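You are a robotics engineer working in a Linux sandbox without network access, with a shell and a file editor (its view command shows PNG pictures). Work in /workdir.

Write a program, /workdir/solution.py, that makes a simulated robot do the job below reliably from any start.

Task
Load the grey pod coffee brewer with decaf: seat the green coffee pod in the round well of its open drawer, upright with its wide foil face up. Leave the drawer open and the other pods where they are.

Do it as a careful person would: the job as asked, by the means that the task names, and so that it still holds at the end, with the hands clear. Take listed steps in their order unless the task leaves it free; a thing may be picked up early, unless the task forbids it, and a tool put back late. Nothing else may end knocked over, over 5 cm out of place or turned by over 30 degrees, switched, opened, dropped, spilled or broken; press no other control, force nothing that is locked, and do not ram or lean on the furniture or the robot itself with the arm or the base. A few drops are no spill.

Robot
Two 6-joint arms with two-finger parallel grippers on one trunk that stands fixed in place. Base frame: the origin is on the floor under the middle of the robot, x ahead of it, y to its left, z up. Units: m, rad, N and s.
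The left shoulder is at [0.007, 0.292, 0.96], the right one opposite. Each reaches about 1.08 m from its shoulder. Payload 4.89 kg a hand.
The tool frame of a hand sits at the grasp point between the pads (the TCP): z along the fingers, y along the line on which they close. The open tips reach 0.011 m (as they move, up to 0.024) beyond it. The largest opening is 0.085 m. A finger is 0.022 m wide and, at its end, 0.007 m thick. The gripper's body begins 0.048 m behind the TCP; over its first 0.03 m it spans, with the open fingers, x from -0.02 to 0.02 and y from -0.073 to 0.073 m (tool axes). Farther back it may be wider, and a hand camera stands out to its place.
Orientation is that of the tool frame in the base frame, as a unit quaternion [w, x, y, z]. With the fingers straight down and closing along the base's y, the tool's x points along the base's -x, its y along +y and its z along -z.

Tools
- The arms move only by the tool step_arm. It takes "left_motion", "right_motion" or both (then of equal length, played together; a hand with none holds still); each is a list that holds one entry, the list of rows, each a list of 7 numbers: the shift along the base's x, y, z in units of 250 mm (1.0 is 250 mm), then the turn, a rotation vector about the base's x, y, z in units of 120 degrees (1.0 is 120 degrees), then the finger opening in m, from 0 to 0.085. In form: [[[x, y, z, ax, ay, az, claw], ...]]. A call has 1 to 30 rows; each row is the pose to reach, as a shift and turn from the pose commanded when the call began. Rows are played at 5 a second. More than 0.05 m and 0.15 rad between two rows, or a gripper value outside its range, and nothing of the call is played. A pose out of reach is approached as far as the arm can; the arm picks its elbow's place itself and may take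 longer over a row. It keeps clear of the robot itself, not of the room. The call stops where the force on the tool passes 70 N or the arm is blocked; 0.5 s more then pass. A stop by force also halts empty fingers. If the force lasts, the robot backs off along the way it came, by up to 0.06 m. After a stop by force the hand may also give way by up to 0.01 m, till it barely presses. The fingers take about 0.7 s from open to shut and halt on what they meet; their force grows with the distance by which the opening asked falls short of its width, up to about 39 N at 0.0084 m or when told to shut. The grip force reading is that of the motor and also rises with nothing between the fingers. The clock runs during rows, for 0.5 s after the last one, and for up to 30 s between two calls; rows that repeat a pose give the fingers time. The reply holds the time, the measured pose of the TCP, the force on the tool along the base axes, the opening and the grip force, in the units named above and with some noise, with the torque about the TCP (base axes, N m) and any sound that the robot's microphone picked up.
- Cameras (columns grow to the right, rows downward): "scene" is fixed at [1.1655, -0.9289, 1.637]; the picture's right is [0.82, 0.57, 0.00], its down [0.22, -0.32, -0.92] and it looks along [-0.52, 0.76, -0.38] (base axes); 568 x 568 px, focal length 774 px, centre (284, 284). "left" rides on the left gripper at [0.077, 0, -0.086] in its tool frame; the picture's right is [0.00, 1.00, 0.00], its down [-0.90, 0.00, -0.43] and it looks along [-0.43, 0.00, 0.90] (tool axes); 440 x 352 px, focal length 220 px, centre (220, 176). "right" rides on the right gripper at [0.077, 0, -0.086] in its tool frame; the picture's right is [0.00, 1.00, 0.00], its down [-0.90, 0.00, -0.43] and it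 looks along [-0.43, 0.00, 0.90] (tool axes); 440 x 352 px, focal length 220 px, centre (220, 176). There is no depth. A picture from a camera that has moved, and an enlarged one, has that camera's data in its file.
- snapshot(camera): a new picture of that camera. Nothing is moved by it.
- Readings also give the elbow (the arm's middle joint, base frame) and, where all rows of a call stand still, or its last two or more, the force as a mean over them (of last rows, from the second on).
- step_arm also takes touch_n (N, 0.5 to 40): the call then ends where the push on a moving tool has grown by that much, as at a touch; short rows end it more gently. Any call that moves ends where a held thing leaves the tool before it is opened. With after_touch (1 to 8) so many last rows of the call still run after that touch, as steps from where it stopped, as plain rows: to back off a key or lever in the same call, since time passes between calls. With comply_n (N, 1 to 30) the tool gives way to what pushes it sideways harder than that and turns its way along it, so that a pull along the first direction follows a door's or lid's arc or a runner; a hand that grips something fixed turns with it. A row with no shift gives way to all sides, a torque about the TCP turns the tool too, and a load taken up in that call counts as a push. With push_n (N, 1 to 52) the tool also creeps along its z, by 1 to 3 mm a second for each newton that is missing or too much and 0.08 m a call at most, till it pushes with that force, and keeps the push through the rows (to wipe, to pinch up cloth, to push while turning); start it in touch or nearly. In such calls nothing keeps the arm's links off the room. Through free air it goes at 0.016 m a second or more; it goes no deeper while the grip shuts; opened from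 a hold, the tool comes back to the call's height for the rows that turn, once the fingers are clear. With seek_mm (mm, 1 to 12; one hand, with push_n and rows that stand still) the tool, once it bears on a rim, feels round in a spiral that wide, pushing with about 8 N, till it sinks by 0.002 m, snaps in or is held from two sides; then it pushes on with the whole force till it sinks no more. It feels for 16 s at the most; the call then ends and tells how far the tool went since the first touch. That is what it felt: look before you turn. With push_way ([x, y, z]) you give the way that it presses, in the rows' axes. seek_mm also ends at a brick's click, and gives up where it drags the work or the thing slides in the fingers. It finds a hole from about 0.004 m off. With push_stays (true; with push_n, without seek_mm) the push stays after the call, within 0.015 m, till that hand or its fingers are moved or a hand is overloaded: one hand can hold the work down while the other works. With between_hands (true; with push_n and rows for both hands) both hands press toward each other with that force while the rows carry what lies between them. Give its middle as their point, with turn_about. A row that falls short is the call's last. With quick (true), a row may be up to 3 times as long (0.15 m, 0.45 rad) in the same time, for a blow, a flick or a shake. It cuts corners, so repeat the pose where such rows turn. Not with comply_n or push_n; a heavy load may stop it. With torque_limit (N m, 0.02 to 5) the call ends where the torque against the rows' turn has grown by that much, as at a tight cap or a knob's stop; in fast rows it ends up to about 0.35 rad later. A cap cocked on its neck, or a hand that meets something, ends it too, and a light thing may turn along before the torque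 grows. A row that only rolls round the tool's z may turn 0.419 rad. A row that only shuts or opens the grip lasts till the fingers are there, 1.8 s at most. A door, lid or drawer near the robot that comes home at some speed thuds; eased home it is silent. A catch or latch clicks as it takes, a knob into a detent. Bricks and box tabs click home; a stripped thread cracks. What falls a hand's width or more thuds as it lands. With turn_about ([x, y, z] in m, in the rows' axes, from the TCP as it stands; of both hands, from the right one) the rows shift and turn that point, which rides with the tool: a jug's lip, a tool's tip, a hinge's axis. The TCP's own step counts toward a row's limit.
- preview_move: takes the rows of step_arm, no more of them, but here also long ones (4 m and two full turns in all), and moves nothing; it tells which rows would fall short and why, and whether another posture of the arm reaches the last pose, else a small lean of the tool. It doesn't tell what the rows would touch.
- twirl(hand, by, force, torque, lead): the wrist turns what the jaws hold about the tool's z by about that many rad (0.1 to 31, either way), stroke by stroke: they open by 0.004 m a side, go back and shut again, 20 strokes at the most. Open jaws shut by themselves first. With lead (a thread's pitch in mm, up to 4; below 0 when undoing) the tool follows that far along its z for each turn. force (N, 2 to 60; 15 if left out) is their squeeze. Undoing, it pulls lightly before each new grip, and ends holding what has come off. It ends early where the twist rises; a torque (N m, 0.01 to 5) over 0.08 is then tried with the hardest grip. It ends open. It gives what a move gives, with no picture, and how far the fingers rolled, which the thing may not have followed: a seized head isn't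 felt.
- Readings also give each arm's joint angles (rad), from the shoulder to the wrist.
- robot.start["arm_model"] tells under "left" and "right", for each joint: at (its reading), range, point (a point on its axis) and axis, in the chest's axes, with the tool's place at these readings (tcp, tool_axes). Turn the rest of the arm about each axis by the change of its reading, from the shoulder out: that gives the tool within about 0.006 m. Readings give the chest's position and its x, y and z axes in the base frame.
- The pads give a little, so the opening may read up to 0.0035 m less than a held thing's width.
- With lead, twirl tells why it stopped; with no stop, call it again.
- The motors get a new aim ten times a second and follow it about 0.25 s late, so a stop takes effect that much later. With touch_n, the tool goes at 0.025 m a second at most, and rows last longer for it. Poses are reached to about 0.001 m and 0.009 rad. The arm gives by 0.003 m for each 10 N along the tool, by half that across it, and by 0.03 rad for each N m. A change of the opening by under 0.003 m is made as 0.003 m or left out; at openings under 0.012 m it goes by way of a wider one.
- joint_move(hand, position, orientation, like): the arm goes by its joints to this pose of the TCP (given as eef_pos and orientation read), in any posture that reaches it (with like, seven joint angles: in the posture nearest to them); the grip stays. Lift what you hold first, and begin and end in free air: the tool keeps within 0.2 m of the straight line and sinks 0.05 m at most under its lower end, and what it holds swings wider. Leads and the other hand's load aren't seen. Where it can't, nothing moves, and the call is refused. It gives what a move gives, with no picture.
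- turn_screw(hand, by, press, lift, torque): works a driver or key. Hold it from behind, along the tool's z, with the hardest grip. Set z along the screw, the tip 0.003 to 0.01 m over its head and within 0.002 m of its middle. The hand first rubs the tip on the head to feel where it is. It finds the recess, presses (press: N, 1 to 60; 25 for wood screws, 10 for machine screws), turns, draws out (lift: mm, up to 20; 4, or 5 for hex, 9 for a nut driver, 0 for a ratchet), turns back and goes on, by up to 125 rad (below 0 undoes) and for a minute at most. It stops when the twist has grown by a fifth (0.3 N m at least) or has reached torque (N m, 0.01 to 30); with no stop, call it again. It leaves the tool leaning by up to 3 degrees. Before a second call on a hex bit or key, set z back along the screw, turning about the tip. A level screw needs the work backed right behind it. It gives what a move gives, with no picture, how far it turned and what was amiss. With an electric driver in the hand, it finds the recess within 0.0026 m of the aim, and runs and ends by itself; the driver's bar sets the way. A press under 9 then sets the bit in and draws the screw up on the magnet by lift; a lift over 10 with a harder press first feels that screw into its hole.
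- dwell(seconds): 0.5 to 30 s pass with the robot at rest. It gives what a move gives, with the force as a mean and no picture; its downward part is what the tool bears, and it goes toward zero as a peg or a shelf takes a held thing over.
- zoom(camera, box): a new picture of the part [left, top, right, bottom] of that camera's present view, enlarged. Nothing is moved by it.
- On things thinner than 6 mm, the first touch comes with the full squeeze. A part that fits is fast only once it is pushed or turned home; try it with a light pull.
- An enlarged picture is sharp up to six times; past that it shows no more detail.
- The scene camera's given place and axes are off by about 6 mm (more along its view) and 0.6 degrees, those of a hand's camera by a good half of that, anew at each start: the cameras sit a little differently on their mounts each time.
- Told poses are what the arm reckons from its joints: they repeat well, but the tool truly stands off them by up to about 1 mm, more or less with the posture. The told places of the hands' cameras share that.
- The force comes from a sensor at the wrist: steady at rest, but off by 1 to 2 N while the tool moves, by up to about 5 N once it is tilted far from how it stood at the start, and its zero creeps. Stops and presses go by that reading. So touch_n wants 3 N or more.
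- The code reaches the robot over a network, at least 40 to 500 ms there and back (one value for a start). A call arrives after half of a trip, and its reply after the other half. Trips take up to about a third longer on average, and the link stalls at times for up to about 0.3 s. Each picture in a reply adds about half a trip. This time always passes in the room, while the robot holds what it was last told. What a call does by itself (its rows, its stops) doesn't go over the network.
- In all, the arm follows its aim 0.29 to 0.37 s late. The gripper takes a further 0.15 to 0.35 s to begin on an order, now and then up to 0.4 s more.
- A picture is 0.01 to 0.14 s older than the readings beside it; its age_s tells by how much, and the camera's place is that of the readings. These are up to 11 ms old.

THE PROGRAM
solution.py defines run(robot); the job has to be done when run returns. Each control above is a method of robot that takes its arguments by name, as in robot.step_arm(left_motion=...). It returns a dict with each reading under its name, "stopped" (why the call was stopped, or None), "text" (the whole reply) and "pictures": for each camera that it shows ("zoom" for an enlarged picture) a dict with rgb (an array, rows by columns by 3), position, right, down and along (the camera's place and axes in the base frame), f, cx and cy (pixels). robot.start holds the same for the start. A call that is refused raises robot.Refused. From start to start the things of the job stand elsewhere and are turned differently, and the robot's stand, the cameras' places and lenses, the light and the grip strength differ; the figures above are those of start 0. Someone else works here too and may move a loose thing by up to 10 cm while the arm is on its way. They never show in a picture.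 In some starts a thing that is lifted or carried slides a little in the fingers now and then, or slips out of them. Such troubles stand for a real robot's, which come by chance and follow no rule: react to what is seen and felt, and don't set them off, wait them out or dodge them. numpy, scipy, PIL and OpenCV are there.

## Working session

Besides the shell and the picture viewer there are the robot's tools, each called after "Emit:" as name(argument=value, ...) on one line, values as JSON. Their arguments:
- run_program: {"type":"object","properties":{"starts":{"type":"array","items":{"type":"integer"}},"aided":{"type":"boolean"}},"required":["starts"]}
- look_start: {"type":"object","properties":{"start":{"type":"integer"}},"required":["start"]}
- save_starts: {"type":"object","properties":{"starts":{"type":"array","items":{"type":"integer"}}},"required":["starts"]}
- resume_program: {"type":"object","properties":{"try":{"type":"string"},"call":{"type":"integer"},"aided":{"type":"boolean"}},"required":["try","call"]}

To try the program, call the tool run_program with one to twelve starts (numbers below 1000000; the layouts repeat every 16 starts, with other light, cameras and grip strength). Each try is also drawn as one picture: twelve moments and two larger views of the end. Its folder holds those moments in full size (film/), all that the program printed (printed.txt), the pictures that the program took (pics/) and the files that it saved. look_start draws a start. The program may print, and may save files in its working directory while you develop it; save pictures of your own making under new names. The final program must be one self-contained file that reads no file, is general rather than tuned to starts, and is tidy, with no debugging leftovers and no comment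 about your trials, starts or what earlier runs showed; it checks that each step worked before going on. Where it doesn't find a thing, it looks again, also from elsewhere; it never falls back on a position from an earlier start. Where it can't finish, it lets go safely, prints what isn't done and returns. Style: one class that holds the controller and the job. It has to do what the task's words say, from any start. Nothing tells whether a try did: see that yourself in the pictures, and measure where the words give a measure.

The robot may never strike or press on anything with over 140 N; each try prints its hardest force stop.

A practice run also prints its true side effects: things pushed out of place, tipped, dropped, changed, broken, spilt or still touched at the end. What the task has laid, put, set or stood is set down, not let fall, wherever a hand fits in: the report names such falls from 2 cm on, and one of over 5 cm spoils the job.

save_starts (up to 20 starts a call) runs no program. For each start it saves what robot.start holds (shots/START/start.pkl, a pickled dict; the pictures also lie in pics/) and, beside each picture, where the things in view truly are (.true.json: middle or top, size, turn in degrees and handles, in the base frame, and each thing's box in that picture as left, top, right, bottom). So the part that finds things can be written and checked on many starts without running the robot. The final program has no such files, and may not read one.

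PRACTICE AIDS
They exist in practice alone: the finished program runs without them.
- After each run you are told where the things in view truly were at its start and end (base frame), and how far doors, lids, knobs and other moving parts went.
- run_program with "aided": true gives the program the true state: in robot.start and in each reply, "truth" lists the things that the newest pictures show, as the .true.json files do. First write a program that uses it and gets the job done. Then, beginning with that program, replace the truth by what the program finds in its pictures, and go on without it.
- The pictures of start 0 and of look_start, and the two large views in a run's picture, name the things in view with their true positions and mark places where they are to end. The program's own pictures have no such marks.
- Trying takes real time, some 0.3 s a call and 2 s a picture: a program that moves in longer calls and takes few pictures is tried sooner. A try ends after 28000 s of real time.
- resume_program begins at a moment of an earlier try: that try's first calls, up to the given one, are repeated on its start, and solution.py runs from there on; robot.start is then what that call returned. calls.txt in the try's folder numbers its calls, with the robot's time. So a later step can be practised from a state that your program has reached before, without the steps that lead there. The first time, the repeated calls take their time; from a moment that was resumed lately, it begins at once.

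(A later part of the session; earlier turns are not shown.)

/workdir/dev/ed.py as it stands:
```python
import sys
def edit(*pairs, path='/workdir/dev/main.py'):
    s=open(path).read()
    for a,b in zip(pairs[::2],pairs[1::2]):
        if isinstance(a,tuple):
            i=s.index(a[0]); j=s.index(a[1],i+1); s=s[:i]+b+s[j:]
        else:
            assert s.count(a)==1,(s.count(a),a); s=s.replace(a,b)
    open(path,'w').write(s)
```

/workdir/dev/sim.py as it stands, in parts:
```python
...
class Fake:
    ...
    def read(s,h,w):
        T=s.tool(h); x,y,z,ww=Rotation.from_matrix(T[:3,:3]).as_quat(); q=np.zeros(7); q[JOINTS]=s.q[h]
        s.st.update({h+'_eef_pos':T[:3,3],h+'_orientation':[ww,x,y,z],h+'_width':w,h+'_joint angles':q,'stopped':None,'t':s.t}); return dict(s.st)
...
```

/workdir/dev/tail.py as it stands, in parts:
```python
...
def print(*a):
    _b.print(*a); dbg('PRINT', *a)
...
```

View /tmp/ends.png

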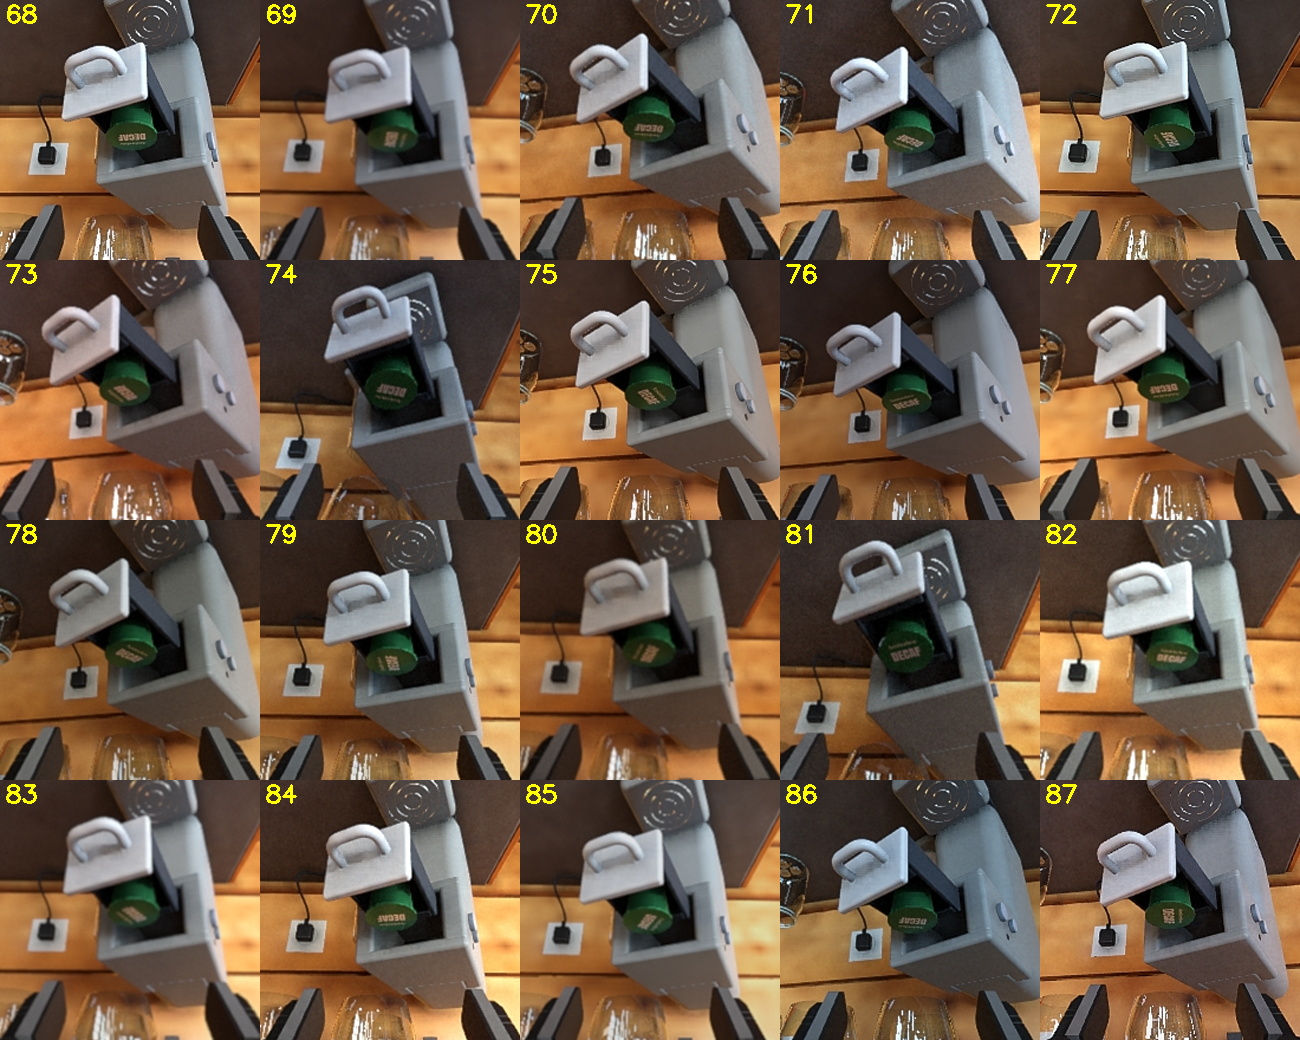

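```bash
cd /workdir && cat dev/tail.py | head -80; cat dev/main.py dev/tail.py > solution.py
```

```text
import time as _time, builtins as _b
_log = open('log.txt', 'w')
np.set_printoptions(precision=3, suppress=True, linewidth=200)
_L = []
def dbg(*a):
    _b.print(f"[{_L[0].state['t']:.1f} cpu {_time.process_time():.1f}]" if _L else '', *a, file=_log, flush=True)
def print(*a):
    _b.print(*a); dbg('PRINT', *a)
def _pose(p):
    if p is None: return 'None'
    z = p[:3, 2]
    return f"{p[:3,3]} z:(hd {np.degrees(heading_of(z)):.0f} pol {np.degrees(np.arccos(np.clip(z[2],-1,1))):.0f}) xz {p[2,0]:.2f}"
def _truth(r):
    for t in r.get('truth', []):
        if t['name'] == 'coffee pod' and t['yaw'] != 180.0: return f"TRUE {t['centre']} tilt {t['tilt']}"
    return ''
def _wrap():
    g = globals(); P = PodLoader
    fo, fp, fb = g['fit_outline'], g['fit_pod'], g['find_brewer']; shares = []
    def fit_outline(v, o, p, d, r, *a):
        s = fo(v, o, p, d, r, *a); shares.append(s[0])
        if o is brewer_outline and len(v) == 1: dbg('  brewer refit', round(s[0], 2), s[1][:3, 3], round(np.degrees(heading_of(-s[1][:3, 0])), 1))
        return s
    def fit_pod(v, *a):
        shares.clear(); p = fp(v, *a); dbg('  fit_pod', len(v), _pose(p), np.round(max(shares or [0]), 2), _L[1]); return p
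    def find_brewer(v):
        s = fb(v); dbg('brewer', round(s[0], 2), s[1][:3, 3], round(np.degrees(heading_of(-s[1][:3, 0])), 1)); return s
    g.update(fit_outline=fit_outline, fit_pod=fit_pod, find_brewer=find_brewer)
    st, ini, rt = P.step, P.__init__, P.route_to
    def init(s, robot): ini(s, robot); _L[:] = [s, '', 0]
    def step(s, rows, hand, **o):
        ok = st(s, rows, hand, **o); r = s.state
        extra = [l for l in r['text'].split('\n') if not l.startswith(('left_', 'right_', 'chest', 't:', 'right joints', 'left joints'))]
        dbg('  step', hand[0], len(rows), _pose(s.tool(hand)), 'w', r[hand + '_width'], 'g', r[hand + '_grip_force'], 'q', np.round(np.array(r[hand + '_joint angles'])[JOINTS], 1), ' '.join(extra)[:160]); return ok
    def look(s, camera=None):
        camera = camera or s.hand; r = s.robot.snapshot(camera=camera); _L[2] += 1; _L[1] = f"pic {_L[2]} " + _truth(r)
        return make_view(r['pictures'][camera], s.mounts[camera])
    def route_to(s, goal):
        r = rt(s, goal)
        if r is None: dbg('  no route', _pose(goal))
        return r
    P.__init__, P.step, P.look, P.route_to = init, step, look, route_to
    for n in ('find_pod', 'pick_up', 'seat_pod', 'put_aside', 'let_go', 'measure_pod', 'change_hands'):
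        def w(s, *a, _f=getattr(P, n), _n=n):
            if _n == 'change_hands': import pickle; pickle.dump((s.free, s.inward), open('map.pkl', 'wb'))
            dbg(_n, *a, *((s.hand, s.inward, s.counter) if _n == 'find_pod' else ())); return _f(s, *a)
        setattr(P, n, w)
_wrap()
```

Emit:
run_program(starts=[79,53,62,66,61,65,55,50], aided=true)

```text
start 79: the program ran to its end; ended at 147 s after 84 calls; force stops 0; side effects: none; picture: runs/034_start79/film.png
truly, at the start (base frame, m): coffee pod middle [0.331, -0.101, 0.94], turned 141.0 degrees; pod seat top [0.635, 0.166, 1.182], turned -66.0 degrees; pod drawer middle [0.616, 0.158, 1.194], slid to 0.085 (shut 0.0, open 0.085); wine glass middle [0.722, 0.15, 1.373], turned 180.0 degrees; wine glass middle [0.715, 0.04, 1.373], turned 180.0 degrees; large cup button middle [0.674, 0.253, 1.203], slid to -0.0 (shut 0.0, open 0.004); wine glass middle [0.725, -0.07, 1.373], turned 180.0 degrees; small cup button middle [0.706, 0.267, 1.203], slid to -0.0 (shut 0.0, open 0.004); drinking glass middle [0.715, -0.14, 1.56], turned 180.0 degrees; drinking glass middle [0.715, -0.26, 1.56], turned 180.0 degrees; stoneware mug middle [0.76, 0.096, 1.546], turned -30.0 degrees; drinking glass middle [0.725, -0.025, 1.56], turned 180.0 degrees
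truly, at the end (base frame, m): coffee pod middle [0.636, 0.167, 1.202], turned 39.0 degrees; pod seat top [0.635, 0.166, 1.182], turned -66.0 degrees; pod drawer middle [0.616, 0.158, 1.194], slid to 0.085 (shut 0.0, open 0.085); large cup button middle [0.674, 0.253, 1.203], slid to -0.0 (shut 0.0, open 0.004)
truly, parts that move: pod drawer slides from 0 (shut) to 85 (open) mm: 85 at the start, 85 to 85 on the way, 85 at the end; large cup button slides from 0 (shut) to 4 (open) mm: -0 at the start, -0 to -0 on the way, -0 at the end; small cup button slides from 0 (shut) to 4 (open) mm: -0 at the start, -0 to -0 on the way, -0 at the end; coffee drawer slides from 0 (shut) to 420 (open) mm: 0 at the start, 0 to 0 on the way, 0 at the end
The pod slipped out of the fingers.
The green pod stands in the well, foil up.

start 53: the program ran to its end; ended at 70 s after 51 calls; force stops 0; side effects: none; picture: runs/034_start53/film.png
truly, at the start (base frame, m): coffee pod middle [0.396, -0.115, 0.94], turned -72.0 degrees; pod drawer middle [0.666, 0.108, 1.194], slid to 0.085 (shut 0.0, open 0.085); wine glass middle [0.772, 0.1, 1.373], turned 180.0 degrees; wine glass middle [0.765, -0.01, 1.373], turned 180.0 degrees; wine glass middle [0.775, -0.12, 1.373], turned 180.0 degrees
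truly, at the end (base frame, m): coffee pod middle [0.687, 0.116, 1.202], turned -22.0 degrees
truly, parts that move: pod drawer slides from 0 (shut) to 85 (open) mm: 85 at the start, 85 to 85 on the way, 85 at the end; large cup button slides from 0 (shut) to 4 (open) mm: -0 at the start, -0 to -0 on the way, -0 at the end; coffee drawer slides from 0 (shut) to 420 (open) mm: 0 at the start, 0 to 0 on the way, 0 at the end; small cup button slides from 0 (shut) to 4 (open) mm: -0 at the start, -0 to -0 on the way, -0 at the end
The pod is not where it was.
The green pod stands in the well, foil up.

start 62: the program ran to its end; ended at 68 s after 39 calls; force stops 0; side effects: none; picture: runs/034_start62/film.png
truly, at the start (base frame, m): coffee pod middle [0.482, 0.024, 0.94], turned 14.0 degrees; pod seat top [0.685, 0.066, 1.182], turned -66.0 degrees; pod drawer middle [0.666, 0.058, 1.194], slid to 0.085 (shut 0.0, open 0.085); wine glass middle [0.765, -0.06, 1.373], turned 180.0 degrees; large cup button middle [0.724, 0.153, 1.203], slid to -0.0 (shut 0.0, open 0.004); wine glass middle [0.772, 0.05, 1.373], turned 180.0 degrees; small cup button middle [0.756, 0.167, 1.203], slid to -0.0 (shut 0.0, open 0.004)
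truly, at the end (base frame, m): coffee pod middle [0.686, 0.066, 1.202], turned 38.0 degrees
truly, parts that move: pod drawer slides from 0 (shut) to 85 (open) mm: 85 at the start, 85 to 85 on the way, 85 at the end; large cup button slides from 0 (shut) to 4 (open) mm: -0 at the start, -0 to -0 on the way, -0 at the end; small cup button slides from 0 (shut) to 4 (open) mm: -0 at the start, -0 to -0 on the way, -0 at the end; coffee drawer slides from 0 (shut) to 420 (open) mm: 0 at the start, 0 to 0 on the way, 0 at the end
The green pod stands in the well, foil up.

start 66: the program ran to its end; ended at 64 s after 43 calls; force stops 0; side effects: none; picture: runs/034_start66/film.png
truly, at the start (base frame, m): coffee pod middle [0.474, -0.077, 0.94], turned 60.0 degrees; pod drawer middle [0.616, 0.158, 1.194], slid to 0.085 (shut 0.0, open 0.085); wine glass middle [0.725, -0.07, 1.373], turned 180.0 degrees; wine glass middle [0.722, 0.15, 1.373], turned 180.0 degrees; wine glass middle [0.715, 0.04, 1.373], turned 180.0 degrees; large cup button middle [0.674, 0.253, 1.203], slid to -0.0 (shut 0.0, open 0.004); small cup button middle [0.706, 0.267, 1.203], slid to -0.0 (shut 0.0, open 0.004); stoneware mug middle [0.76, 0.096, 1.546], turned -30.0 degrees; coffee pod middle [0.33, -0.2, 0.94], turned 180.0 degrees
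truly, at the end (base frame, m): coffee pod middle [0.636, 0.166, 1.202], turned 81.0 degrees; pod drawer middle [0.616, 0.158, 1.194], slid to 0.085 (shut 0.0, open 0.085); large cup button middle [0.674, 0.253, 1.203], slid to -0.0 (shut 0.0, open 0.004)
truly, parts that move: pod drawer slides from 0 (shut) to 85 (open) mm: 85 at the start, 85 to 85 on the way, 85 at the end; large cup button slides from 0 (shut) to 4 (open) mm: -0 at the start, -0 to -0 on the way, -0 at the end; small cup button slides from 0 (shut) to 4 (open) mm: -0 at the start, -0 to -0 on the way, -0 at the end
The green pod stands in the well, foil up.

start 61: the program ran to its end; ended at 75 s after 49 calls; force stops 0; side effects: none; picture: runs/034_start61/film.png
truly, at the start (base frame, m): coffee pod middle [0.626, -0.122, 0.94], turned -113.0 degrees; pod seat top [0.635, 0.116, 1.182], turned -66.0 degrees; pod drawer middle [0.616, 0.108, 1.194], slid to 0.085 (shut 0.0, open 0.085); large cup button middle [0.674, 0.203, 1.203], slid to -0.0 (shut 0.0, open 0.004); wine glass middle [0.722, 0.1, 1.373], turned 180.0 degrees; wine glass middle [0.725, -0.12, 1.373], turned 180.0 degrees; wine glass middle [0.715, -0.01, 1.373], turned 180.0 degrees
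truly, at the end (base frame, m): coffee pod middle [0.636, 0.118, 1.202], turned -79.0 degrees; pod seat top [0.635, 0.116, 1.182], turned -66.0 degrees
truly, parts that move: pod drawer slides from 0 (shut) to 85 (open) mm: 85 at the start, 85 to 85 on the way, 85 at the end; large cup button slides from 0 (shut) to 4 (open) mm: -0 at the start, -0 to -0 on the way, -0 at the end; small cup button slides from 0 (shut) to 4 (open) mm: -0 at the start, -0 to -0 on the way, -0 at the end
The pod is not where it was.
The green pod stands in the well, foil up.

start 65: the program ran to its end; ended at 56 s after 39 calls; force stops 0; side effects: none; picture: runs/034_start65/film.png
truly, at the start (base frame, m): coffee pod middle [0.47, -0.201, 0.94], turned 60.0 degrees; pod seat top [0.635, 0.066, 1.182], turned -66.0 degrees; pod drawer middle [0.616, 0.058, 1.194], slid to 0.085 (shut 0.0, open 0.085); wine glass middle [0.722, 0.05, 1.373], turned 180.0 degrees; large cup button middle [0.674, 0.153, 1.203], slid to -0.0 (shut 0.0, open 0.004); wine glass middle [0.715, -0.06, 1.373], turned 180.0 degrees; wine glass middle [0.725, -0.17, 1.373], turned 180.0 degrees; small cup button middle [0.706, 0.167, 1.203], slid to -0.0 (shut 0.0, open 0.004); stoneware mug middle [0.76, -0.004, 1.546], turned -30.0 degrees; stoneware mug middle [0.763, 0.183, 1.546], turned -80.0 degrees; drinking glass middle [0.715, -0.24, 1.56], turned 180.0 degrees; drinking glass middle [0.725, -0.125, 1.56], turned 180.0 degrees; wine glass middle [0.82, 0.05, 1.373], turned 180.0 degrees
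truly, at the end (base frame, m): coffee pod middle [0.635, 0.068, 1.202], turned 130.0 degrees; pod seat top [0.635, 0.066, 1.182], turned -66.0 degrees
truly, parts that move: pod drawer slides from 0 (shut) to 85 (open) mm: 85 at the start, 85 to 85 on the way, 85 at the end; large cup button slides from 0 (shut) to 4 (open) mm: -0 at the start, -0 to -0 on the way, -0 at the end; small cup button slides from 0 (shut) to 4 (open) mm: -0 at the start, -0 to -0 on the way, -0 at the end; coffee drawer slides from 0 (shut) to 420 (open) mm: 0 at the start, 0 to 0 on the way, 0 at the end
The green pod stands in the well, foil up.

start 55: the program ran to its end; ended at 141 s after 98 calls; force stops 0; side effects: none; picture: runs/034_start55/film.png
truly, at the start (base frame, m): coffee pod middle [0.303, -0.23, 0.94], turned 128.0 degrees; pod seat top [0.635, 0.116, 1.182], turned -66.0 degrees; pod drawer middle [0.616, 0.108, 1.194], slid to 0.085 (shut 0.0, open 0.085); wine glass middle [0.722, 0.1, 1.373], turned 180.0 degrees; large cup button middle [0.674, 0.203, 1.203], slid to -0.0 (shut 0.0, open 0.004); wine glass middle [0.725, -0.12, 1.373], turned 180.0 degrees; wine glass middle [0.715, -0.01, 1.373], turned 180.0 degrees; small cup button middle [0.706, 0.217, 1.203], slid to -0.0 (shut 0.0, open 0.004); coffee pod middle [0.45, -0.204, 0.94], turned 180.0 degrees
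truly, at the end (base frame, m): coffee pod middle [0.637, 0.116, 1.202], turned -127.0 degrees; pod seat top [0.635, 0.116, 1.182], turned -66.0 degrees
truly, parts that move: pod drawer slides from 0 (shut) to 85 (open) mm: 85 at the start, 85 to 85 on the way, 85 at the end; large cup button slides from 0 (shut) to 4 (open) mm: -0 at the start, -0 to -0 on the way, -0 at the end; small cup button slides from 0 (shut) to 4 (open) mm: -0 at the start, -0 to -0 on the way, -0 at the end; coffee drawer slides from 0 (shut) to 420 (open) mm: 0 at the start, 0 to 0 on the way, 0 at the end; top cutlery drawer slides from 0 (shut) to 420 (open) mm: 0 at the start, 0 to 0 on the way, 0 at the end
The pod did not go down into the well.
The pod is not where it was.
The green pod stands in the well, foil up.

start 50: the program ran to its end; ended at 67 s after 43 calls; force stops 0; side effects: none; picture: runs/034_start50/film.png
truly, at the start (base frame, m): coffee pod middle [0.474, -0.077, 0.94], turned 60.0 degrees; pod seat top [0.635, 0.166, 1.182], turned -66.0 degrees; pod drawer middle [0.616, 0.158, 1.194], slid to 0.085 (shut 0.0, open 0.085); wine glass middle [0.725, -0.07, 1.373], turned 180.0 degrees; wine glass middle [0.722, 0.15, 1.373], turned 180.0 degrees; large cup button middle [0.674, 0.253, 1.203], slid to -0.0 (shut 0.0, open 0.004); wine glass middle [0.715, 0.04, 1.373], turned 180.0 degrees; drinking glass middle [0.715, -0.14, 1.56], turned 180.0 degrees; small cup button middle [0.706, 0.267, 1.203], slid to -0.0 (shut 0.0, open 0.004); drinking glass middle [0.715, -0.26, 1.56], turned 180.0 degrees; drinking glass middle [0.725, -0.025, 1.56], turned 180.0 degrees; stoneware mug middle [0.76, 0.096, 1.546], turned -30.0 degrees
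truly, at the end (base frame, m): coffee pod middle [0.637, 0.166, 1.202], turned 77.0 degrees; pod seat top [0.635, 0.166, 1.182], turned -66.0 degrees; pod drawer middle [0.616, 0.158, 1.194], slid to 0.085 (shut 0.0, open 0.085); large cup button middle [0.674, 0.253, 1.203], slid to -0.0 (shut 0.0, open 0.004)
truly, parts that move: pod drawer slides from 0 (shut) to 85 (open) mm: 85 at the start, 85 to 85 on the way, 85 at the end; large cup button slides from 0 (shut) to 4 (open) mm: -0 at the start, -0 to -0 on the way, -0 at the end; small cup button slides from 0 (shut) to 4 (open) mm: -0 at the start, -0 to -0 on the way, -0 at the end
The green pod stands in the well, foil up.
```

```bash
cd /workdir && cut -c1-210 runs/034_start55/log.txt | sed -n 14,130p
```

```text
[25.0 cpu 8.6]   step l 4 [0.28  0.379 1.372] z:(hd -18 pol 180) xz -0.01 w 0.0851 g 0.1 q [-0.5 -0.5  1.3  0.8  1.6 -0.5] 
[25.0 cpu 8.6] find_pod right [0.996 0.085 0.   ] 0.9175292788221996
[25.0 cpu 8.7] measure_pod [ 0.303 -0.22   0.938]
[28.4 cpu 8.9]   step r 10 [ 0.293 -0.221  1.095] z:(hd 5 pol 170) xz -0.17 w 0.066 g 0.1 q [ 0.3 -0.6  2.2  1.7  1.6  0.2] 
[31.5 cpu 9.2]   step r 10 [ 0.258 -0.16   1.069] z:(hd -55 pol 140) xz -0.65 w 0.0663 g 0.0 q [ 1.  -0.2  2.   1.5  2.2  2. ] 
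[31.5 cpu 10.0]   fit_pod 2 [ 0.305 -0.23   0.937] z:(hd -43 pol 1) xz -0.02 0.66 pic 13 TRUE [0.303, -0.23, 0.94] tilt 0
[31.5 cpu 10.0] pick_up
[36.6 cpu 12.6]   step r 4 [ 0.288 -0.184  1.028] z:(hd -70 pol 145) xz -0.57 w 0.066 g 0.1 q [ 0.8 -0.2  2.1  1.6  2.1  2.1] 
[36.6 cpu 12.7]   fit_pod 1 [ 0.305 -0.23   0.938] z:(hd -62 pol 1) xz -0.00 0.85 pic 14 TRUE [0.303, -0.23, 0.94] tilt 0
[39.3 cpu 12.7]   step r 6 [ 0.296 -0.206  0.993] z:(hd -70 pol 145) xz -0.57 w 0.0663 g 0.0 q [ 0.7 -0.2  2.2  1.7  2.1  2. ] 
[39.3 cpu 12.8]   fit_pod 1 [ 0.305 -0.229  0.939] z:(hd -73 pol 1) xz -0.00 0.87 pic 15 TRUE [0.303, -0.23, 0.94] tilt 0
[42.1 cpu 12.8]   step r 6 [ 0.305 -0.231  0.956] z:(hd -71 pol 145) xz -0.57 w 0.066 g 0.0 q [ 0.6 -0.2  2.3  1.9  2.1  1.9] 
[42.1 cpu 12.9]   fit_pod 1 [ 0.304 -0.229  0.939] z:(hd -34 pol 0) xz -0.00 0.8 pic 16 TRUE [0.303, -0.23, 0.94] tilt 0
[44.6 cpu 12.9]   step r 2 [ 0.305 -0.231  0.957] z:(hd -71 pol 145) xz -0.57 w 0.0432 g 18.3 q [ 0.6 -0.2  2.3  1.9  2.1  1.9] 
[44.6 cpu 13.0]   fit_pod 1 [ 0.306 -0.228  0.94 ] z:(hd -49 pol 0) xz -0.00 0.75 pic 17 TRUE [0.304, -0.23, 0.941] tilt 0
[46.6 cpu 13.0]   step r 5 [ 0.369 -0.167  1.021] z:(hd -71 pol 145) xz -0.57 w 0.0432 g 18.6 q [ 0.7 -0.   2.   1.7  2.1  2. ] 
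[46.6 cpu 13.0] seat_pod
[46.6 cpu 13.1]   fit_pod 1 [ 0.369 -0.164  1.005] z:(hd -15 pol 1) xz -0.01 0.73 pic 18 TRUE [0.368, -0.166, 1.005] tilt 0
[50.9 cpu 13.5]   step r 14 [ 0.623 -0.016  1.022] z:(hd 24 pol 145) xz -0.57 w 0.0422 g 16.8 q [0.4 0.3 1.8 2.7 1.6 0. ] 
[53.4 cpu 13.7]   step r 8 [ 0.623 -0.015  1.286] z:(hd 24 pol 145) xz -0.57 w 0.0422 g 16.7 q [0.4 0.2 1.3 2.  1.6 0. ] 
[55.4 cpu 13.7]   step r 6 [0.636 0.117 1.286] z:(hd 23 pol 145) xz -0.57 w 0.0422 g 16.4 q [0.6 0.4 0.9 2.  1.7 0.2] 
[55.4 cpu 13.9]   fit_pod 1 [0.633 0.114 1.273] z:(hd 124 pol 6) xz -0.09 0.76 pic 19 TRUE [0.633, 0.115, 1.274] tilt 6
[55.4 cpu 13.9]   brewer refit 0.54 [0.636 0.116 1.18 ] 24.4
[58.3 cpu 14.1]   step r 5 [0.638 0.119 1.253] z:(hd 24 pol 145) xz -0.57 w 0.0422 g 18.8 q [0.6 0.4 1.  2.1 1.7 0.2] 
[58.3 cpu 14.2]   fit_pod 1 [0.635 0.114 1.245] z:(hd 152 pol 8) xz -0.08 0.74 pic 20 TRUE [0.634, 0.115, 1.246] tilt 8
[58.3 cpu 14.2]   brewer refit 0.49 [0.636 0.116 1.181] 24.5
[60.5 cpu 14.3]   step r 4 [0.639 0.119 1.228] z:(hd 25 pol 140) xz -0.65 w 0.0432 g 19.7 q [0.6 0.4 1.2 2.3 1.7 0.1] 
[60.5 cpu 14.4]   fit_pod 1 [0.636 0.115 1.219] z:(hd 175 pol 12) xz -0.05 0.62 pic 21 TRUE [0.635, 0.116, 1.22] tilt 11
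[60.5 cpu 14.4] PRINT The pod did not go down into the well.
[63.0 cpu 14.4]   step r 8 [0.638 0.119 1.287] z:(hd 25 pol 140) xz -0.64 w 0.0422 g 18.8 q [0.6 0.4 1.  2.1 1.7 0.1] 
[63.0 cpu 14.4] seat_pod
[63.0 cpu 14.5]   fit_pod 1 [0.635 0.116 1.278] z:(hd 174 pol 11) xz -0.05 0.73 pic 22 TRUE [0.635, 0.117, 1.28] tilt 12
[66.5 cpu 14.9]   step r 7 [ 0.627 -0.013  1.287] z:(hd 25 pol 140) xz -0.64 w 0.0436 g 15.7 q [0.4 0.1 1.4 2.2 1.6 0. ] 
[67.7 cpu 15.1]   step r 1 [ 0.627 -0.013  1.288] z:(hd 24 pol 140) xz -0.65 w 0.0436 g 16.4 q [0.4 0.1 1.4 2.2 1.6 0. ] 
[69.6 cpu 15.1]   step r 6 [0.639 0.12  1.286] z:(hd 24 pol 140) xz -0.64 w 0.0436 g 15.9 q [0.6 0.4 1.  2.1 1.7 0.1] 
[69.6 cpu 15.2]   fit_pod 1 [0.635 0.117 1.283] z:(hd -174 pol 13) xz -0.02 0.76 pic 23 TRUE [0.634, 0.117, 1.284] tilt 13
[69.6 cpu 15.2]   brewer refit 0.5 [0.636 0.115 1.181] 24.2
[69.6 cpu 15.4] put_aside
[69.6 cpu 15.5]   fit_pod 1 [0.635 0.116 1.283] z:(hd -174 pol 13) xz -0.02 0.77 pic 24 TRUE [0.634, 0.117, 1.284] tilt 13
[74.6 cpu 16.3]   step r 14 [0.577 0.015 1.006] z:(hd 30 pol 152) xz -0.46 w 0.0436 g 15.8 q [ 0.5  0.3  1.8  2.6  1.6 -0. ] 
[78.1 cpu 16.3]   step r 9 [0.577 0.015 0.945] z:(hd 30 pol 152) xz -0.47 w 0.0439 g 15.7 q [ 0.5  0.4  1.9  2.7  1.6 -0. ] stopped in row 9 (right hand): the force on the tool changed by as much as was asked; 
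[78.1 cpu 16.3] let_go
[79.6 cpu 16.3]   step r 2 [0.577 0.015 0.945] z:(hd 30 pol 152) xz -0.47 w 0.0663 g 0.1 q [ 0.5  0.4  1.9  2.7  1.6 -0. ] 
[81.0 cpu 16.3]   step r 3 [ 0.549 -0.002  1.006] z:(hd 30 pol 152) xz -0.47 w 0.0663 g 0.0 q [ 0.5  0.2  1.9  2.6  1.6 -0. ] 
[81.0 cpu 16.3] find_pod right [0.996 0.085 0.   ] 0.9160435467587716
[81.0 cpu 16.4] measure_pod [0.578 0.013 0.937]
[83.1 cpu 16.6]   step r 4 [0.57  0.007 1.094] z:(hd 34 pol 170) xz -0.18 w 0.0663 g 0.0 q [ 0.5  0.3  1.4  1.9  1.6 -0.1] 
[86.0 cpu 16.8]   step r 9 [ 0.495 -0.016  1.068] z:(hd 20 pol 140) xz -0.64 w 0.0663 g 0.0 q [0.6 0.  2.1 2.8 1.7 0.2] 
[86.0 cpu 17.4]   fit_pod 2 [0.573 0.011 0.938] z:(hd -52 pol 2) xz -0.02 0.8 pic 28 TRUE [0.573, 0.011, 0.94] tilt 0
[86.0 cpu 17.4] pick_up
[90.2 cpu 19.8]   step r 2 [ 0.526 -0.006  1.029] z:(hd 20 pol 145) xz -0.57 w 0.0663 g 0.1 q [0.6 0.2 2.  2.7 1.7 0.2] 
[90.2 cpu 19.8]   fit_pod 1 [0.573 0.011 0.939] z:(hd -45 pol 1) xz -0.01 0.85 pic 29 TRUE [0.573, 0.011, 0.94] tilt 0
[93.0 cpu 19.8]   step r 6 [0.55  0.002 0.994] z:(hd 20 pol 145) xz -0.57 w 0.0663 g 0.1 q [0.5 0.3 2.  2.8 1.7 0.2] 
[93.0 cpu 19.9]   fit_pod 1 None 0 pic 30 TRUE [0.501, -0.035, 0.94] tilt 0
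[93.0 cpu 19.9] PRINT The pod is not where it was.
[93.0 cpu 19.9] let_go
[94.3 cpu 19.9]   step r 2 [0.55  0.002 0.994] z:(hd 20 pol 145) xz -0.58 w 0.0663 g 0.1 q [0.5 0.3 2.  2.8 1.7 0.2] 
[95.7 cpu 19.9]   step r 3 [ 0.512 -0.012  1.051] z:(hd 20 pol 145) xz -0.58 w 0.0663 g 0.1 q [0.6 0.1 2.  2.7 1.7 0.2] 
[95.7 cpu 19.9] find_pod right [0.996 0.085 0.   ] 0.9175114669867501
[95.7 cpu 19.9] measure_pod [ 0.504 -0.037  0.938]
[97.8 cpu 20.2]   step r 4 [ 0.494 -0.041  1.096] z:(hd 20 pol 170) xz -0.17 w 0.0663 g 0.1 q [0.5 0.1 1.7 1.9 1.6 0.1] 
[100.2 cpu 20.4]   step r 6 [ 0.422 -0.063  1.069] z:(hd 20 pol 140) xz -0.64 w 0.0663 g 0.1 q [ 0.6 -0.2  2.2  2.7  1.7  0.2] 
[100.2 cpu 21.1]   fit_pod 2 [ 0.501 -0.036  0.938] z:(hd -52 pol 2) xz -0.02 0.81 pic 34 TRUE [0.501, -0.035, 0.94] tilt 0
[100.2 cpu 21.1] pick_up
[104.5 cpu 23.4]   step r 2 [ 0.454 -0.053  1.03 ] z:(hd 20 pol 145) xz -0.58 w 0.0663 g 0.1 q [ 0.6 -0.   2.2  2.7  1.7  0.2] 
[104.5 cpu 23.5]   fit_pod 1 [ 0.501 -0.035  0.939] z:(hd -58 pol 1) xz -0.01 0.84 pic 35 TRUE [0.501, -0.035, 0.94] tilt 0
[107.2 cpu 23.5]   step r 6 [ 0.478 -0.044  0.994] z:(hd 20 pol 145) xz -0.58 w 0.0663 g 0.1 q [0.5 0.1 2.2 2.9 1.7 0.2] 
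[107.2 cpu 23.6]   fit_pod 1 [ 0.501 -0.035  0.939] z:(hd -31 pol 1) xz -0.01 0.86 pic 36 TRUE [0.501, -0.035, 0.94] tilt 0
[110.0 cpu 23.6]   step r 6 [ 0.502 -0.034  0.958] z:(hd 20 pol 145) xz -0.57 w 0.0663 g 0.1 q [0.5 0.2 2.2 3.  1.7 0.2] 
[110.0 cpu 23.6]   fit_pod 1 [ 0.501 -0.035  0.939] z:(hd -31 pol 0) xz -0.00 0.88 pic 37 TRUE [0.501, -0.035, 0.94] tilt 0
[112.6 cpu 23.7]   step r 2 [ 0.502 -0.034  0.958] z:(hd 20 pol 145) xz -0.57 w 0.0446 g 18.8 q [0.5 0.2 2.2 3.  1.7 0.2] 
[112.6 cpu 23.8]   fit_pod 1 [ 0.501 -0.034  0.939] z:(hd -38 pol 0) xz -0.01 0.74 pic 38 TRUE [0.501, -0.034, 0.941] tilt 0
[115.1 cpu 23.8]   step r 3 [ 0.502 -0.034  1.022] z:(hd 20 pol 145) xz -0.57 w 0.0446 g 17.1 q [0.5 0.1 2.1 2.8 1.7 0.2] 
[115.1 cpu 23.8] seat_pod
[115.1 cpu 23.9]   fit_pod 1 [ 0.501 -0.034  1.004] z:(hd -24 pol 1) xz -0.01 0.76 pic 39 TRUE [0.501, -0.034, 1.005] tilt 0
[117.3 cpu 24.3]   step r 4 [ 0.625 -0.016  1.022] z:(hd 24 pol 145) xz -0.57 w 0.0446 g 17.5 q [0.4 0.3 1.8 2.7 1.6 0. ] 
[119.8 cpu 24.4]   step r 8 [ 0.624 -0.016  1.288] z:(hd 24 pol 145) xz -0.57 w 0.0446 g 17.0 q [0.4 0.2 1.3 2.1 1.6 0. ] 
[122.0 cpu 24.5]   step r 6 [0.636 0.115 1.288] z:(hd 24 pol 145) xz -0.57 w 0.0446 g 17.3 q [0.6 0.4 0.9 2.  1.7 0.2] 
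[122.0 cpu 24.5]   fit_pod 1 [0.637 0.116 1.269] z:(hd 18 pol 2) xz -0.04 0.58 pic 40 TRUE [0.635, 0.116, 1.271] tilt 0
[122.0 cpu 24.6]   brewer refit 0.52 [0.635 0.115 1.181] 24.0
[124.1 cpu 24.7]   step r 5 [0.635 0.115 1.252] z:(hd 24 pol 143) xz -0.60 w 0.0446 g 17.1 q [0.6 0.4 1.1 2.1 1.7 0.2] 
[124.1 cpu 24.8]   fit_pod 1 [0.634 0.114 1.235] z:(hd -144 pol 2) xz 0.03 0.71 pic 41 TRUE [0.634, 0.115, 1.236] tilt 2
[124.1 cpu 24.8]   brewer refit 0.54 [0.636 0.116 1.181] 24.3
[126.3 cpu 25.0]   step r 4 [0.637 0.116 1.229] z:(hd 25 pol 145) xz -0.58 w 0.0446 g 17.7 q [0.6 0.4 1.1 2.1 1.7 0.2] 
[126.3 cpu 25.1]   fit_pod 1 [0.634 0.115 1.212] z:(hd -125 pol 0) xz 0.00 0.77 pic 42 TRUE [0.636, 0.116, 1.212] tilt 1
[126.3 cpu 25.1] let_go
[128.1 cpu 25.1]   step r 2 [0.637 0.116 1.228] z:(hd 25 pol 145) xz -0.58 w 0.066 g 0.0 q [0.6 0.4 1.1 2.1 1.7 0.2] 
[129.4 cpu 25.1]   step r 3 [0.6   0.099 1.285] z:(hd 25 pol 145) xz -0.58 w 0.0657 g 0.1 q [0.6 0.3 1.1 2.  1.7 0.2] 
[129.4 cpu 25.1] find_pod right [0.996 0.085 0.   ] 0.9179817120492192
[129.4 cpu 25.1] measure_pod [0.636 0.116 1.201]
[131.9 cpu 25.4]   step r 6 [0.603 0.077 1.351] z:(hd 50 pol 155) xz -0.42 w 0.066 g 0.0 q [ 0.5  0.4  0.6  1.5  1.4 -0.3] 
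[135.1 cpu 25.6]   step r 10 [0.551 0.131 1.333] z:(hd -10 pol 140) xz -0.64 w 0.0657 g 0.0 q [0.8 0.5 0.7 1.6 2.2 0.9] 
[135.1 cpu 26.8]   fit_pod 2 [0.639 0.117 1.199] z:(hd -102 pol 3) xz 0.01 0.68 pic 46 TRUE [0.637, 0.116, 1.202] tilt 0
[135.1 cpu 26.8] PRINT The green pod stands in the well, foil up.
[141.1 cpu 27.0]   step r 18 [ 0.28  -0.38   1.371] z:(hd 124 pol 180) xz 0.00 w 0.066 g 0.1 q [-0.5 -0.5  1.3  0.8  1.6 -0.5] 
```

```bash
cd /workdir && cut -c1-190 runs/034_start79/log.txt | sed -n 14,75p
```

```text
[24.4 cpu 6.3] pick_up
[34.0 cpu 8.7]   step r 25 [ 0.408 -0.006  1.165] z:(hd 49 pol 142) xz -0.62 w 0.0663 g 0.0 q [ 0.5 -0.2  2.   2.4  1.4 -0.4] 
[38.6 cpu 8.7]   step r 19 [ 0.381 -0.099  1.033] z:(hd -178 pol 145) xz -0.57 w 0.0663 g 0.0 q [ 0.4  0.2  1.6  1.2  1.4 -2.9] 
[38.6 cpu 8.8]   fit_pod 1 [ 0.33  -0.1    0.941] z:(hd 13 pol 2) xz -0.03 0.72 pic 10 TRUE [0.331, -0.101, 0.94] tilt 0
[41.8 cpu 8.8]   step r 6 [ 0.354 -0.099  0.995] z:(hd -178 pol 145) xz -0.57 w 0.0663 g 0.1 q [ 0.4  0.2  1.7  1.3  1.4 -2.8] 
[41.8 cpu 8.9]   fit_pod 1 [ 0.33  -0.1    0.941] z:(hd 6 pol 2) xz -0.03 0.68 pic 11 TRUE [0.331, -0.101, 0.94] tilt 0
[45.0 cpu 8.9]   step r 6 [ 0.329 -0.101  0.959] z:(hd -179 pol 145) xz -0.57 w 0.0663 g 0.0 q [ 0.4  0.2  1.9  1.4  1.4 -2.8] 
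[45.0 cpu 9.0]   fit_pod 1 [ 0.33 -0.1   0.94] z:(hd 7 pol 2) xz -0.03 0.71 pic 12 TRUE [0.331, -0.101, 0.94] tilt 0
[48.1 cpu 9.0]   step r 2 [ 0.329 -0.101  0.959] z:(hd -179 pol 145) xz -0.57 w 0.0435 g 19.5 q [ 0.4  0.2  1.9  1.4  1.4 -2.8] 
[48.1 cpu 9.1]   fit_pod 1 [ 0.331 -0.099  0.941] z:(hd 4 pol 2) xz -0.03 0.65 pic 13 TRUE [0.331, -0.101, 0.941] tilt 0
[50.5 cpu 9.2]   step r 5 [ 0.418 -0.101  1.024] z:(hd -179 pol 145) xz -0.57 w 0.0435 g 19.3 q [ 0.3  0.3  1.5  1.2  1.4 -2.9] 
[50.5 cpu 9.2] seat_pod
[50.5 cpu 9.3]   fit_pod 1 [ 0.419 -0.099  1.005] z:(hd 3 pol 2) xz -0.03 0.69 pic 14 TRUE [0.42, -0.1, 1.006] tilt 0
[54.5 cpu 9.7]   step r 24 [ 0.51  -0.038  1.024] z:(hd 111 pol 145) xz -0.57 w 0.0391 g 0.0 q [ 0.2  0.2  1.8  1.9  1.  -1.7] stopped in row 11 (right hand): the held thing left the tool; t
[54.5 cpu 9.7] PRINT The pod slipped out of the fingers.
[56.3 cpu 9.7] find_pod right [1.    0.031 0.   ] 0.920439938909624
[56.3 cpu 9.8] measure_pod [ 0.444 -0.008  0.941]
[59.5 cpu 10.0]   step r 6 [ 0.445 -0.019  1.098] z:(hd 90 pol 170) xz -0.18 w 0.066 g 0.0 q [ 0.5  0.1  1.7  1.8  1.4 -1.1] 
[63.5 cpu 10.3]   step r 12 [ 0.358 -0.034  1.073] z:(hd 17 pol 140) xz -0.64 w 0.066 g 0.0 q [ 0.8 -0.2  2.2  2.7  1.9  0.4] 
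[63.5 cpu 10.9]   fit_pod 2 [ 0.447 -0.01   0.939] z:(hd 120 pol 81) xz -0.99 0.59 pic 18 TRUE [0.446, -0.01, 0.94] tilt 82
[63.5 cpu 10.9] pick_up
[70.3 cpu 13.2]   step r 12 [0.402 0.069 1.008] z:(hd -60 pol 133) xz -0.73 w 0.066 g 0.1 q [1.  0.5 1.3 1.4 2.3 2.2] 
[70.3 cpu 13.3]   fit_pod 1 [ 0.443 -0.006  0.942] z:(hd 120 pol 82) xz -0.99 0.95 pic 19 TRUE [0.446, -0.01, 0.94] tilt 82
[73.2 cpu 13.3]   step r 5 [0.414 0.046 0.979] z:(hd -60 pol 133) xz -0.73 w 0.066 g 0.1 q [1.  0.5 1.4 1.5 2.3 2.2] 
[73.2 cpu 13.4]   fit_pod 1 [ 0.443 -0.007  0.94 ] z:(hd 120 pol 82) xz -0.99 0.93 pic 20 TRUE [0.446, -0.01, 0.94] tilt 82
[76.5 cpu 13.4]   step r 6 [0.43  0.015 0.949] z:(hd -60 pol 133) xz -0.73 w 0.066 g 0.1 q [0.9 0.5 1.6 1.7 2.3 2.1] 
[76.5 cpu 13.4]   fit_pod 1 [ 0.444 -0.008  0.94 ] z:(hd 120 pol 82) xz -0.99 0.89 pic 21 TRUE [0.446, -0.01, 0.94] tilt 82
[79.5 cpu 13.4]   step r 2 [0.43  0.015 0.948] z:(hd -60 pol 133) xz -0.73 w 0.0439 g 19.4 q [0.9 0.5 1.6 1.7 2.3 2.1] 
[79.5 cpu 13.5]   fit_pod 1 [ 0.444 -0.01   0.939] z:(hd 119 pol 83) xz -0.99 0.57 pic 22 TRUE [0.446, -0.012, 0.939] tilt 82
[81.5 cpu 13.6]   step r 3 [0.43  0.015 1.013] z:(hd -60 pol 133) xz -0.73 w 0.0439 g 18.8 q [0.9 0.4 1.5 1.5 2.3 2.1] 
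[81.5 cpu 13.6] seat_pod
[81.5 cpu 13.6]   fit_pod 1 [ 0.442 -0.01   1.003] z:(hd 114 pol 81) xz -0.99 0.69 pic 23 TRUE [0.446, -0.012, 1.004] tilt 82
[81.5 cpu 13.7] seat_pod
[81.5 cpu 13.8]   fit_pod 1 [ 0.441 -0.011  1.003] z:(hd 112 pol 82) xz -0.99 0.69 pic 24 TRUE [0.446, -0.012, 1.004] tilt 82
[81.5 cpu 13.9] put_aside
[81.5 cpu 13.9]   fit_pod 1 [ 0.441 -0.011  1.003] z:(hd 111 pol 81) xz -0.99 0.7 pic 25 TRUE [0.446, -0.012, 1.004] tilt 82
[87.3 cpu 14.8]   step r 12 [ 0.551 -0.181  1.032] z:(hd 105 pol 148) xz 0.53 w 0.0439 g 19.3 q [-0.   0.1  1.8  1.7  1.   1.2] 
[90.9 cpu 14.8]   step r 9 [ 0.551 -0.182  0.973] z:(hd 105 pol 148) xz 0.53 w 0.0435 g 17.1 q [-0.   0.2  1.9  1.9  1.   1.2] stopped in row 9 (right hand): the force on the tool changed by
[90.9 cpu 14.8] let_go
[93.0 cpu 14.8]   step r 2 [ 0.551 -0.182  0.973] z:(hd 105 pol 148) xz 0.53 w 0.0663 g 0.1 q [-0.   0.2  1.9  1.9  1.   1.2] 
[94.5 cpu 14.8]   step r 3 [ 0.559 -0.218  1.033] z:(hd 104 pol 148) xz 0.53 w 0.0663 g 0.2 q [-0.1  0.1  1.8  1.7  1.1  1.1] 
[94.5 cpu 14.8] find_pod right [1.    0.031 0.   ] 0.9193443256125863
[94.5 cpu 14.9] measure_pod [ 0.55  -0.179  0.94 ]
[98.0 cpu 15.1]   step r 8 [ 0.543 -0.172  1.097] z:(hd -44 pol 170) xz -0.17 w 0.0663 g 0.0 q [0.3 0.1 1.7 1.8 1.7 1. ] 
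[100.8 cpu 15.3]   step r 6 [ 0.475 -0.141  1.072] z:(hd -28 pol 140) xz -0.64 w 0.0663 g 0.0 q [ 0.6 -0.   2.   2.4  2.2  1. ] 
[100.8 cpu 16.1]   fit_pod 2 [ 0.55  -0.179  0.941] z:(hd -131 pol 2) xz 0.02 0.83 pic 29 TRUE [0.551, -0.179, 0.94] tilt 0
[100.8 cpu 16.1] pick_up
[106.3 cpu 18.7]   step r 4 [ 0.502 -0.168  1.032] z:(hd -13 pol 145) xz -0.57 w 0.0663 g 0.1 q [ 0.4 -0.1  2.2  2.6  1.9  0.6] 
[106.3 cpu 18.8]   fit_pod 1 [ 0.551 -0.179  0.94 ] z:(hd -143 pol 1) xz 0.01 0.83 pic 30 TRUE [0.551, -0.179, 0.94] tilt 0
[109.5 cpu 18.8]   step r 6 [ 0.528 -0.173  0.995] z:(hd -14 pol 145) xz -0.57 w 0.0663 g 0.0 q [0.4 0.  2.2 2.7 1.9 0.5] 
[109.5 cpu 18.9]   fit_pod 1 [ 0.55  -0.179  0.94 ] z:(hd -164 pol 1) xz 0.01 0.84 pic 31 TRUE [0.551, -0.179, 0.94] tilt 0
[112.6 cpu 18.9]   step r 6 [ 0.552 -0.18   0.959] z:(hd -13 pol 145) xz -0.58 w 0.0663 g 0.1 q [0.3 0.1 2.2 2.9 1.9 0.5] 
[112.6 cpu 19.0]   fit_pod 1 [ 0.55  -0.179  0.94 ] z:(hd 174 pol 1) xz 0.01 0.84 pic 32 TRUE [0.551, -0.179, 0.94] tilt 0
[115.4 cpu 19.0]   step r 2 [ 0.552 -0.18   0.959] z:(hd -13 pol 145) xz -0.58 w 0.0432 g 19.2 q [0.3 0.1 2.2 2.9 1.9 0.5] 
[115.4 cpu 19.1]   fit_pod 1 [ 0.55  -0.179  0.94 ] z:(hd -154 pol 1) xz 0.01 0.73 pic 33 TRUE [0.551, -0.179, 0.941] tilt 0
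[117.5 cpu 19.2]   step r 3 [ 0.552 -0.18   1.023] z:(hd -13 pol 145) xz -0.58 w 0.0432 g 19.4 q [0.3 0.  2.1 2.7 1.9 0.5] 
[117.5 cpu 19.2] seat_pod
[117.5 cpu 19.3]   fit_pod 1 [ 0.551 -0.179  1.004] z:(hd -150 pol 0) xz 0.01 0.71 pic 34 TRUE [0.55, -0.179, 1.005] tilt 0
[120.9 cpu 19.7]   step r 8 [0.621 0.036 1.023] z:(hd 24 pol 145) xz -0.57 w 0.0432 g 19.8 q [0.5 0.4 1.7 2.7 1.6 0.1] 
[123.5 cpu 19.9]   step r 8 [0.622 0.036 1.29 ] z:(hd 24 pol 145) xz -0.58 w 0.0432 g 19.2 q [0.5 0.3 1.2 2.  1.6 0.1] 
[125.8 cpu 19.9]   step r 6 [0.635 0.168 1.29 ] z:(hd 24 pol 145) xz -0.57 w 0.0432 g 19.1 q [0.7 0.6 0.7 1.9 1.7 0.2] 
[125.8 cpu 19.9]   fit_pod 1 [0.634 0.167 1.271] z:(hd -28 pol 0) xz -0.00 0.69 pic 35 TRUE [0.634, 0.167, 1.272] tilt 1
```

```bash
cd /workdir && for d in runs/034_start*; do python3 - "$d" <<'E'
import sys,re
L=open(sys.argv[1]+'/log.txt').read().split('\n')
k=max(i for i,l in enumerate(L) if l.endswith('let_go'))
print(sys.argv[1][-2:], L[k-2][18:150]); print('    ',L[k-1][18:])
E
done
```

```text
50 step r 4 [0.638 0.168 1.229] z:(hd 25 pol 146) xz -0.56 w 0.044 g 20.9 q [0.7 0.5 0.9 2.  1.7 0.2] 
     fit_pod 1 [0.633 0.165 1.212] z:(hd 148 pol 1) xz 0.01 0.68 pic 17 TRUE [0.636, 0.166, 1.211] tilt 1
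53 step r 4 [0.686 0.117 1.229] z:(hd 25 pol 146) xz -0.55 w 0.0435 g 16.5 q [0.6 0.5 0.9 2.  1.6 0.1] 
     fit_pod 1 [0.683 0.115 1.211] z:(hd -174 pol 1) xz 0.01 0.71 pic 21 TRUE [0.686, 0.116, 1.211] tilt 1
55  step r 4 [0.637 0.116 1.229] z:(hd 25 pol 145) xz -0.58 w 0.0446 g 17.7 q [0.6 0.4 1.1 2.1 1.7 0.2] 
      fit_pod 1 [0.634 0.115 1.212] z:(hd -125 pol 0) xz 0.00 0.77 pic 42 TRUE [0.636, 0.116, 1.212] tilt 1
61 step r 4 [0.639 0.117 1.23 ] z:(hd 24 pol 145) xz -0.58 w 0.0429 g 17.1 q [0.6 0.4 1.1 2.1 1.7 0.2] 
     fit_pod 1 [0.634 0.117 1.213] z:(hd -82 pol 5) xz 0.04 0.71 pic 20 TRUE [0.636, 0.118, 1.213] tilt 5
62 tep r 4 [0.687 0.068 1.229] z:(hd 24 pol 145) xz -0.57 w 0.0436 g 17.2 q [0.5 0.4 1.1 2.1 1.6 0.1] 
     it_pod 1 [0.683 0.065 1.213] z:(hd 141 pol 1) xz 0.01 0.72 pic 15 TRUE [0.686, 0.067, 1.212] tilt 0
65 tep r 4 [0.638 0.067 1.229] z:(hd 24 pol 145) xz -0.57 w 0.0432 g 17.8 q [0.5 0.3 1.2 2.2 1.6 0.1] 
     it_pod 1 [0.634 0.066 1.212] z:(hd -80 pol 2) xz 0.03 0.68 pic 15 TRUE [0.636, 0.067, 1.211] tilt 2
66 step r 4 [0.636 0.167 1.23 ] z:(hd 25 pol 145) xz -0.58 w 0.0443 g 15.6 q [0.7 0.5 1.  2.1 1.7 0.2] 
     fit_pod 1 [0.634 0.166 1.212] z:(hd -170 pol 1) xz 0.02 0.68 pic 17 TRUE [0.636, 0.166, 1.211] tilt 0
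79  step r 4 [0.637 0.168 1.229] z:(hd 24 pol 145) xz -0.57 w 0.0432 g 18.8 q [0.7 0.5 0.9 2.1 1.7 0.2] 
      fit_pod 1 [0.634 0.166 1.212] z:(hd -106 pol 0) xz 0.00 0.76 pic 37 TRUE [0.636, 0.167, 1.211] tilt 1
```

```bash
cd /workdir && python3 - <<'E'
import sys; sys.path.insert(0,'dev')
from ed import edit
edit('''clear of what hangs over the brewer, and is lowered into the well till it
touches. A pod that has fallen over is stood up on the counter and taken again.
Poses are 4 x 4 frames in the base frame; lengths are in metres.
''','''clear of what hangs over the brewer, and is lowered into the well as far as the
fingers allow. A pod that has fallen over, or has slid in the fingers, is stood
on the counter and taken again.

Poses are 4 x 4 frames in the base frame; lengths are in metres.
''')
E
awk 'length>110' dev/main.py; cp dev/main.py dev/main_v5.py; cp dev/main.py solution.py; grep -n -i -E "truth|open\(|pickle|dbg|aided|start [0-9]|sleep" solution.py; python3 -c "import ast;ast.parse(open('solution.py').read())"; python3 -m pyflakes solution.py 2>&1 | head; head -12 solution.py
```

```text
python3.13: No module named pyflakes
"""Seat the green coffee pod, foil up, in the open drawer of the brewer.

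The brewer and the pod are found by fitting their outlines to the pictures. The
pod is taken by its rim with the hand leaning back, so that the wrist keeps
clear of what hangs over the brewer, and is lowered into the well as far as the
fingers allow. A pod that has fallen over, or has slid in the fingers, is stood
on the counter and taken again.

Poses are 4 x 4 frames in the base frame; lengths are in metres.
"""
from functools import partial
```

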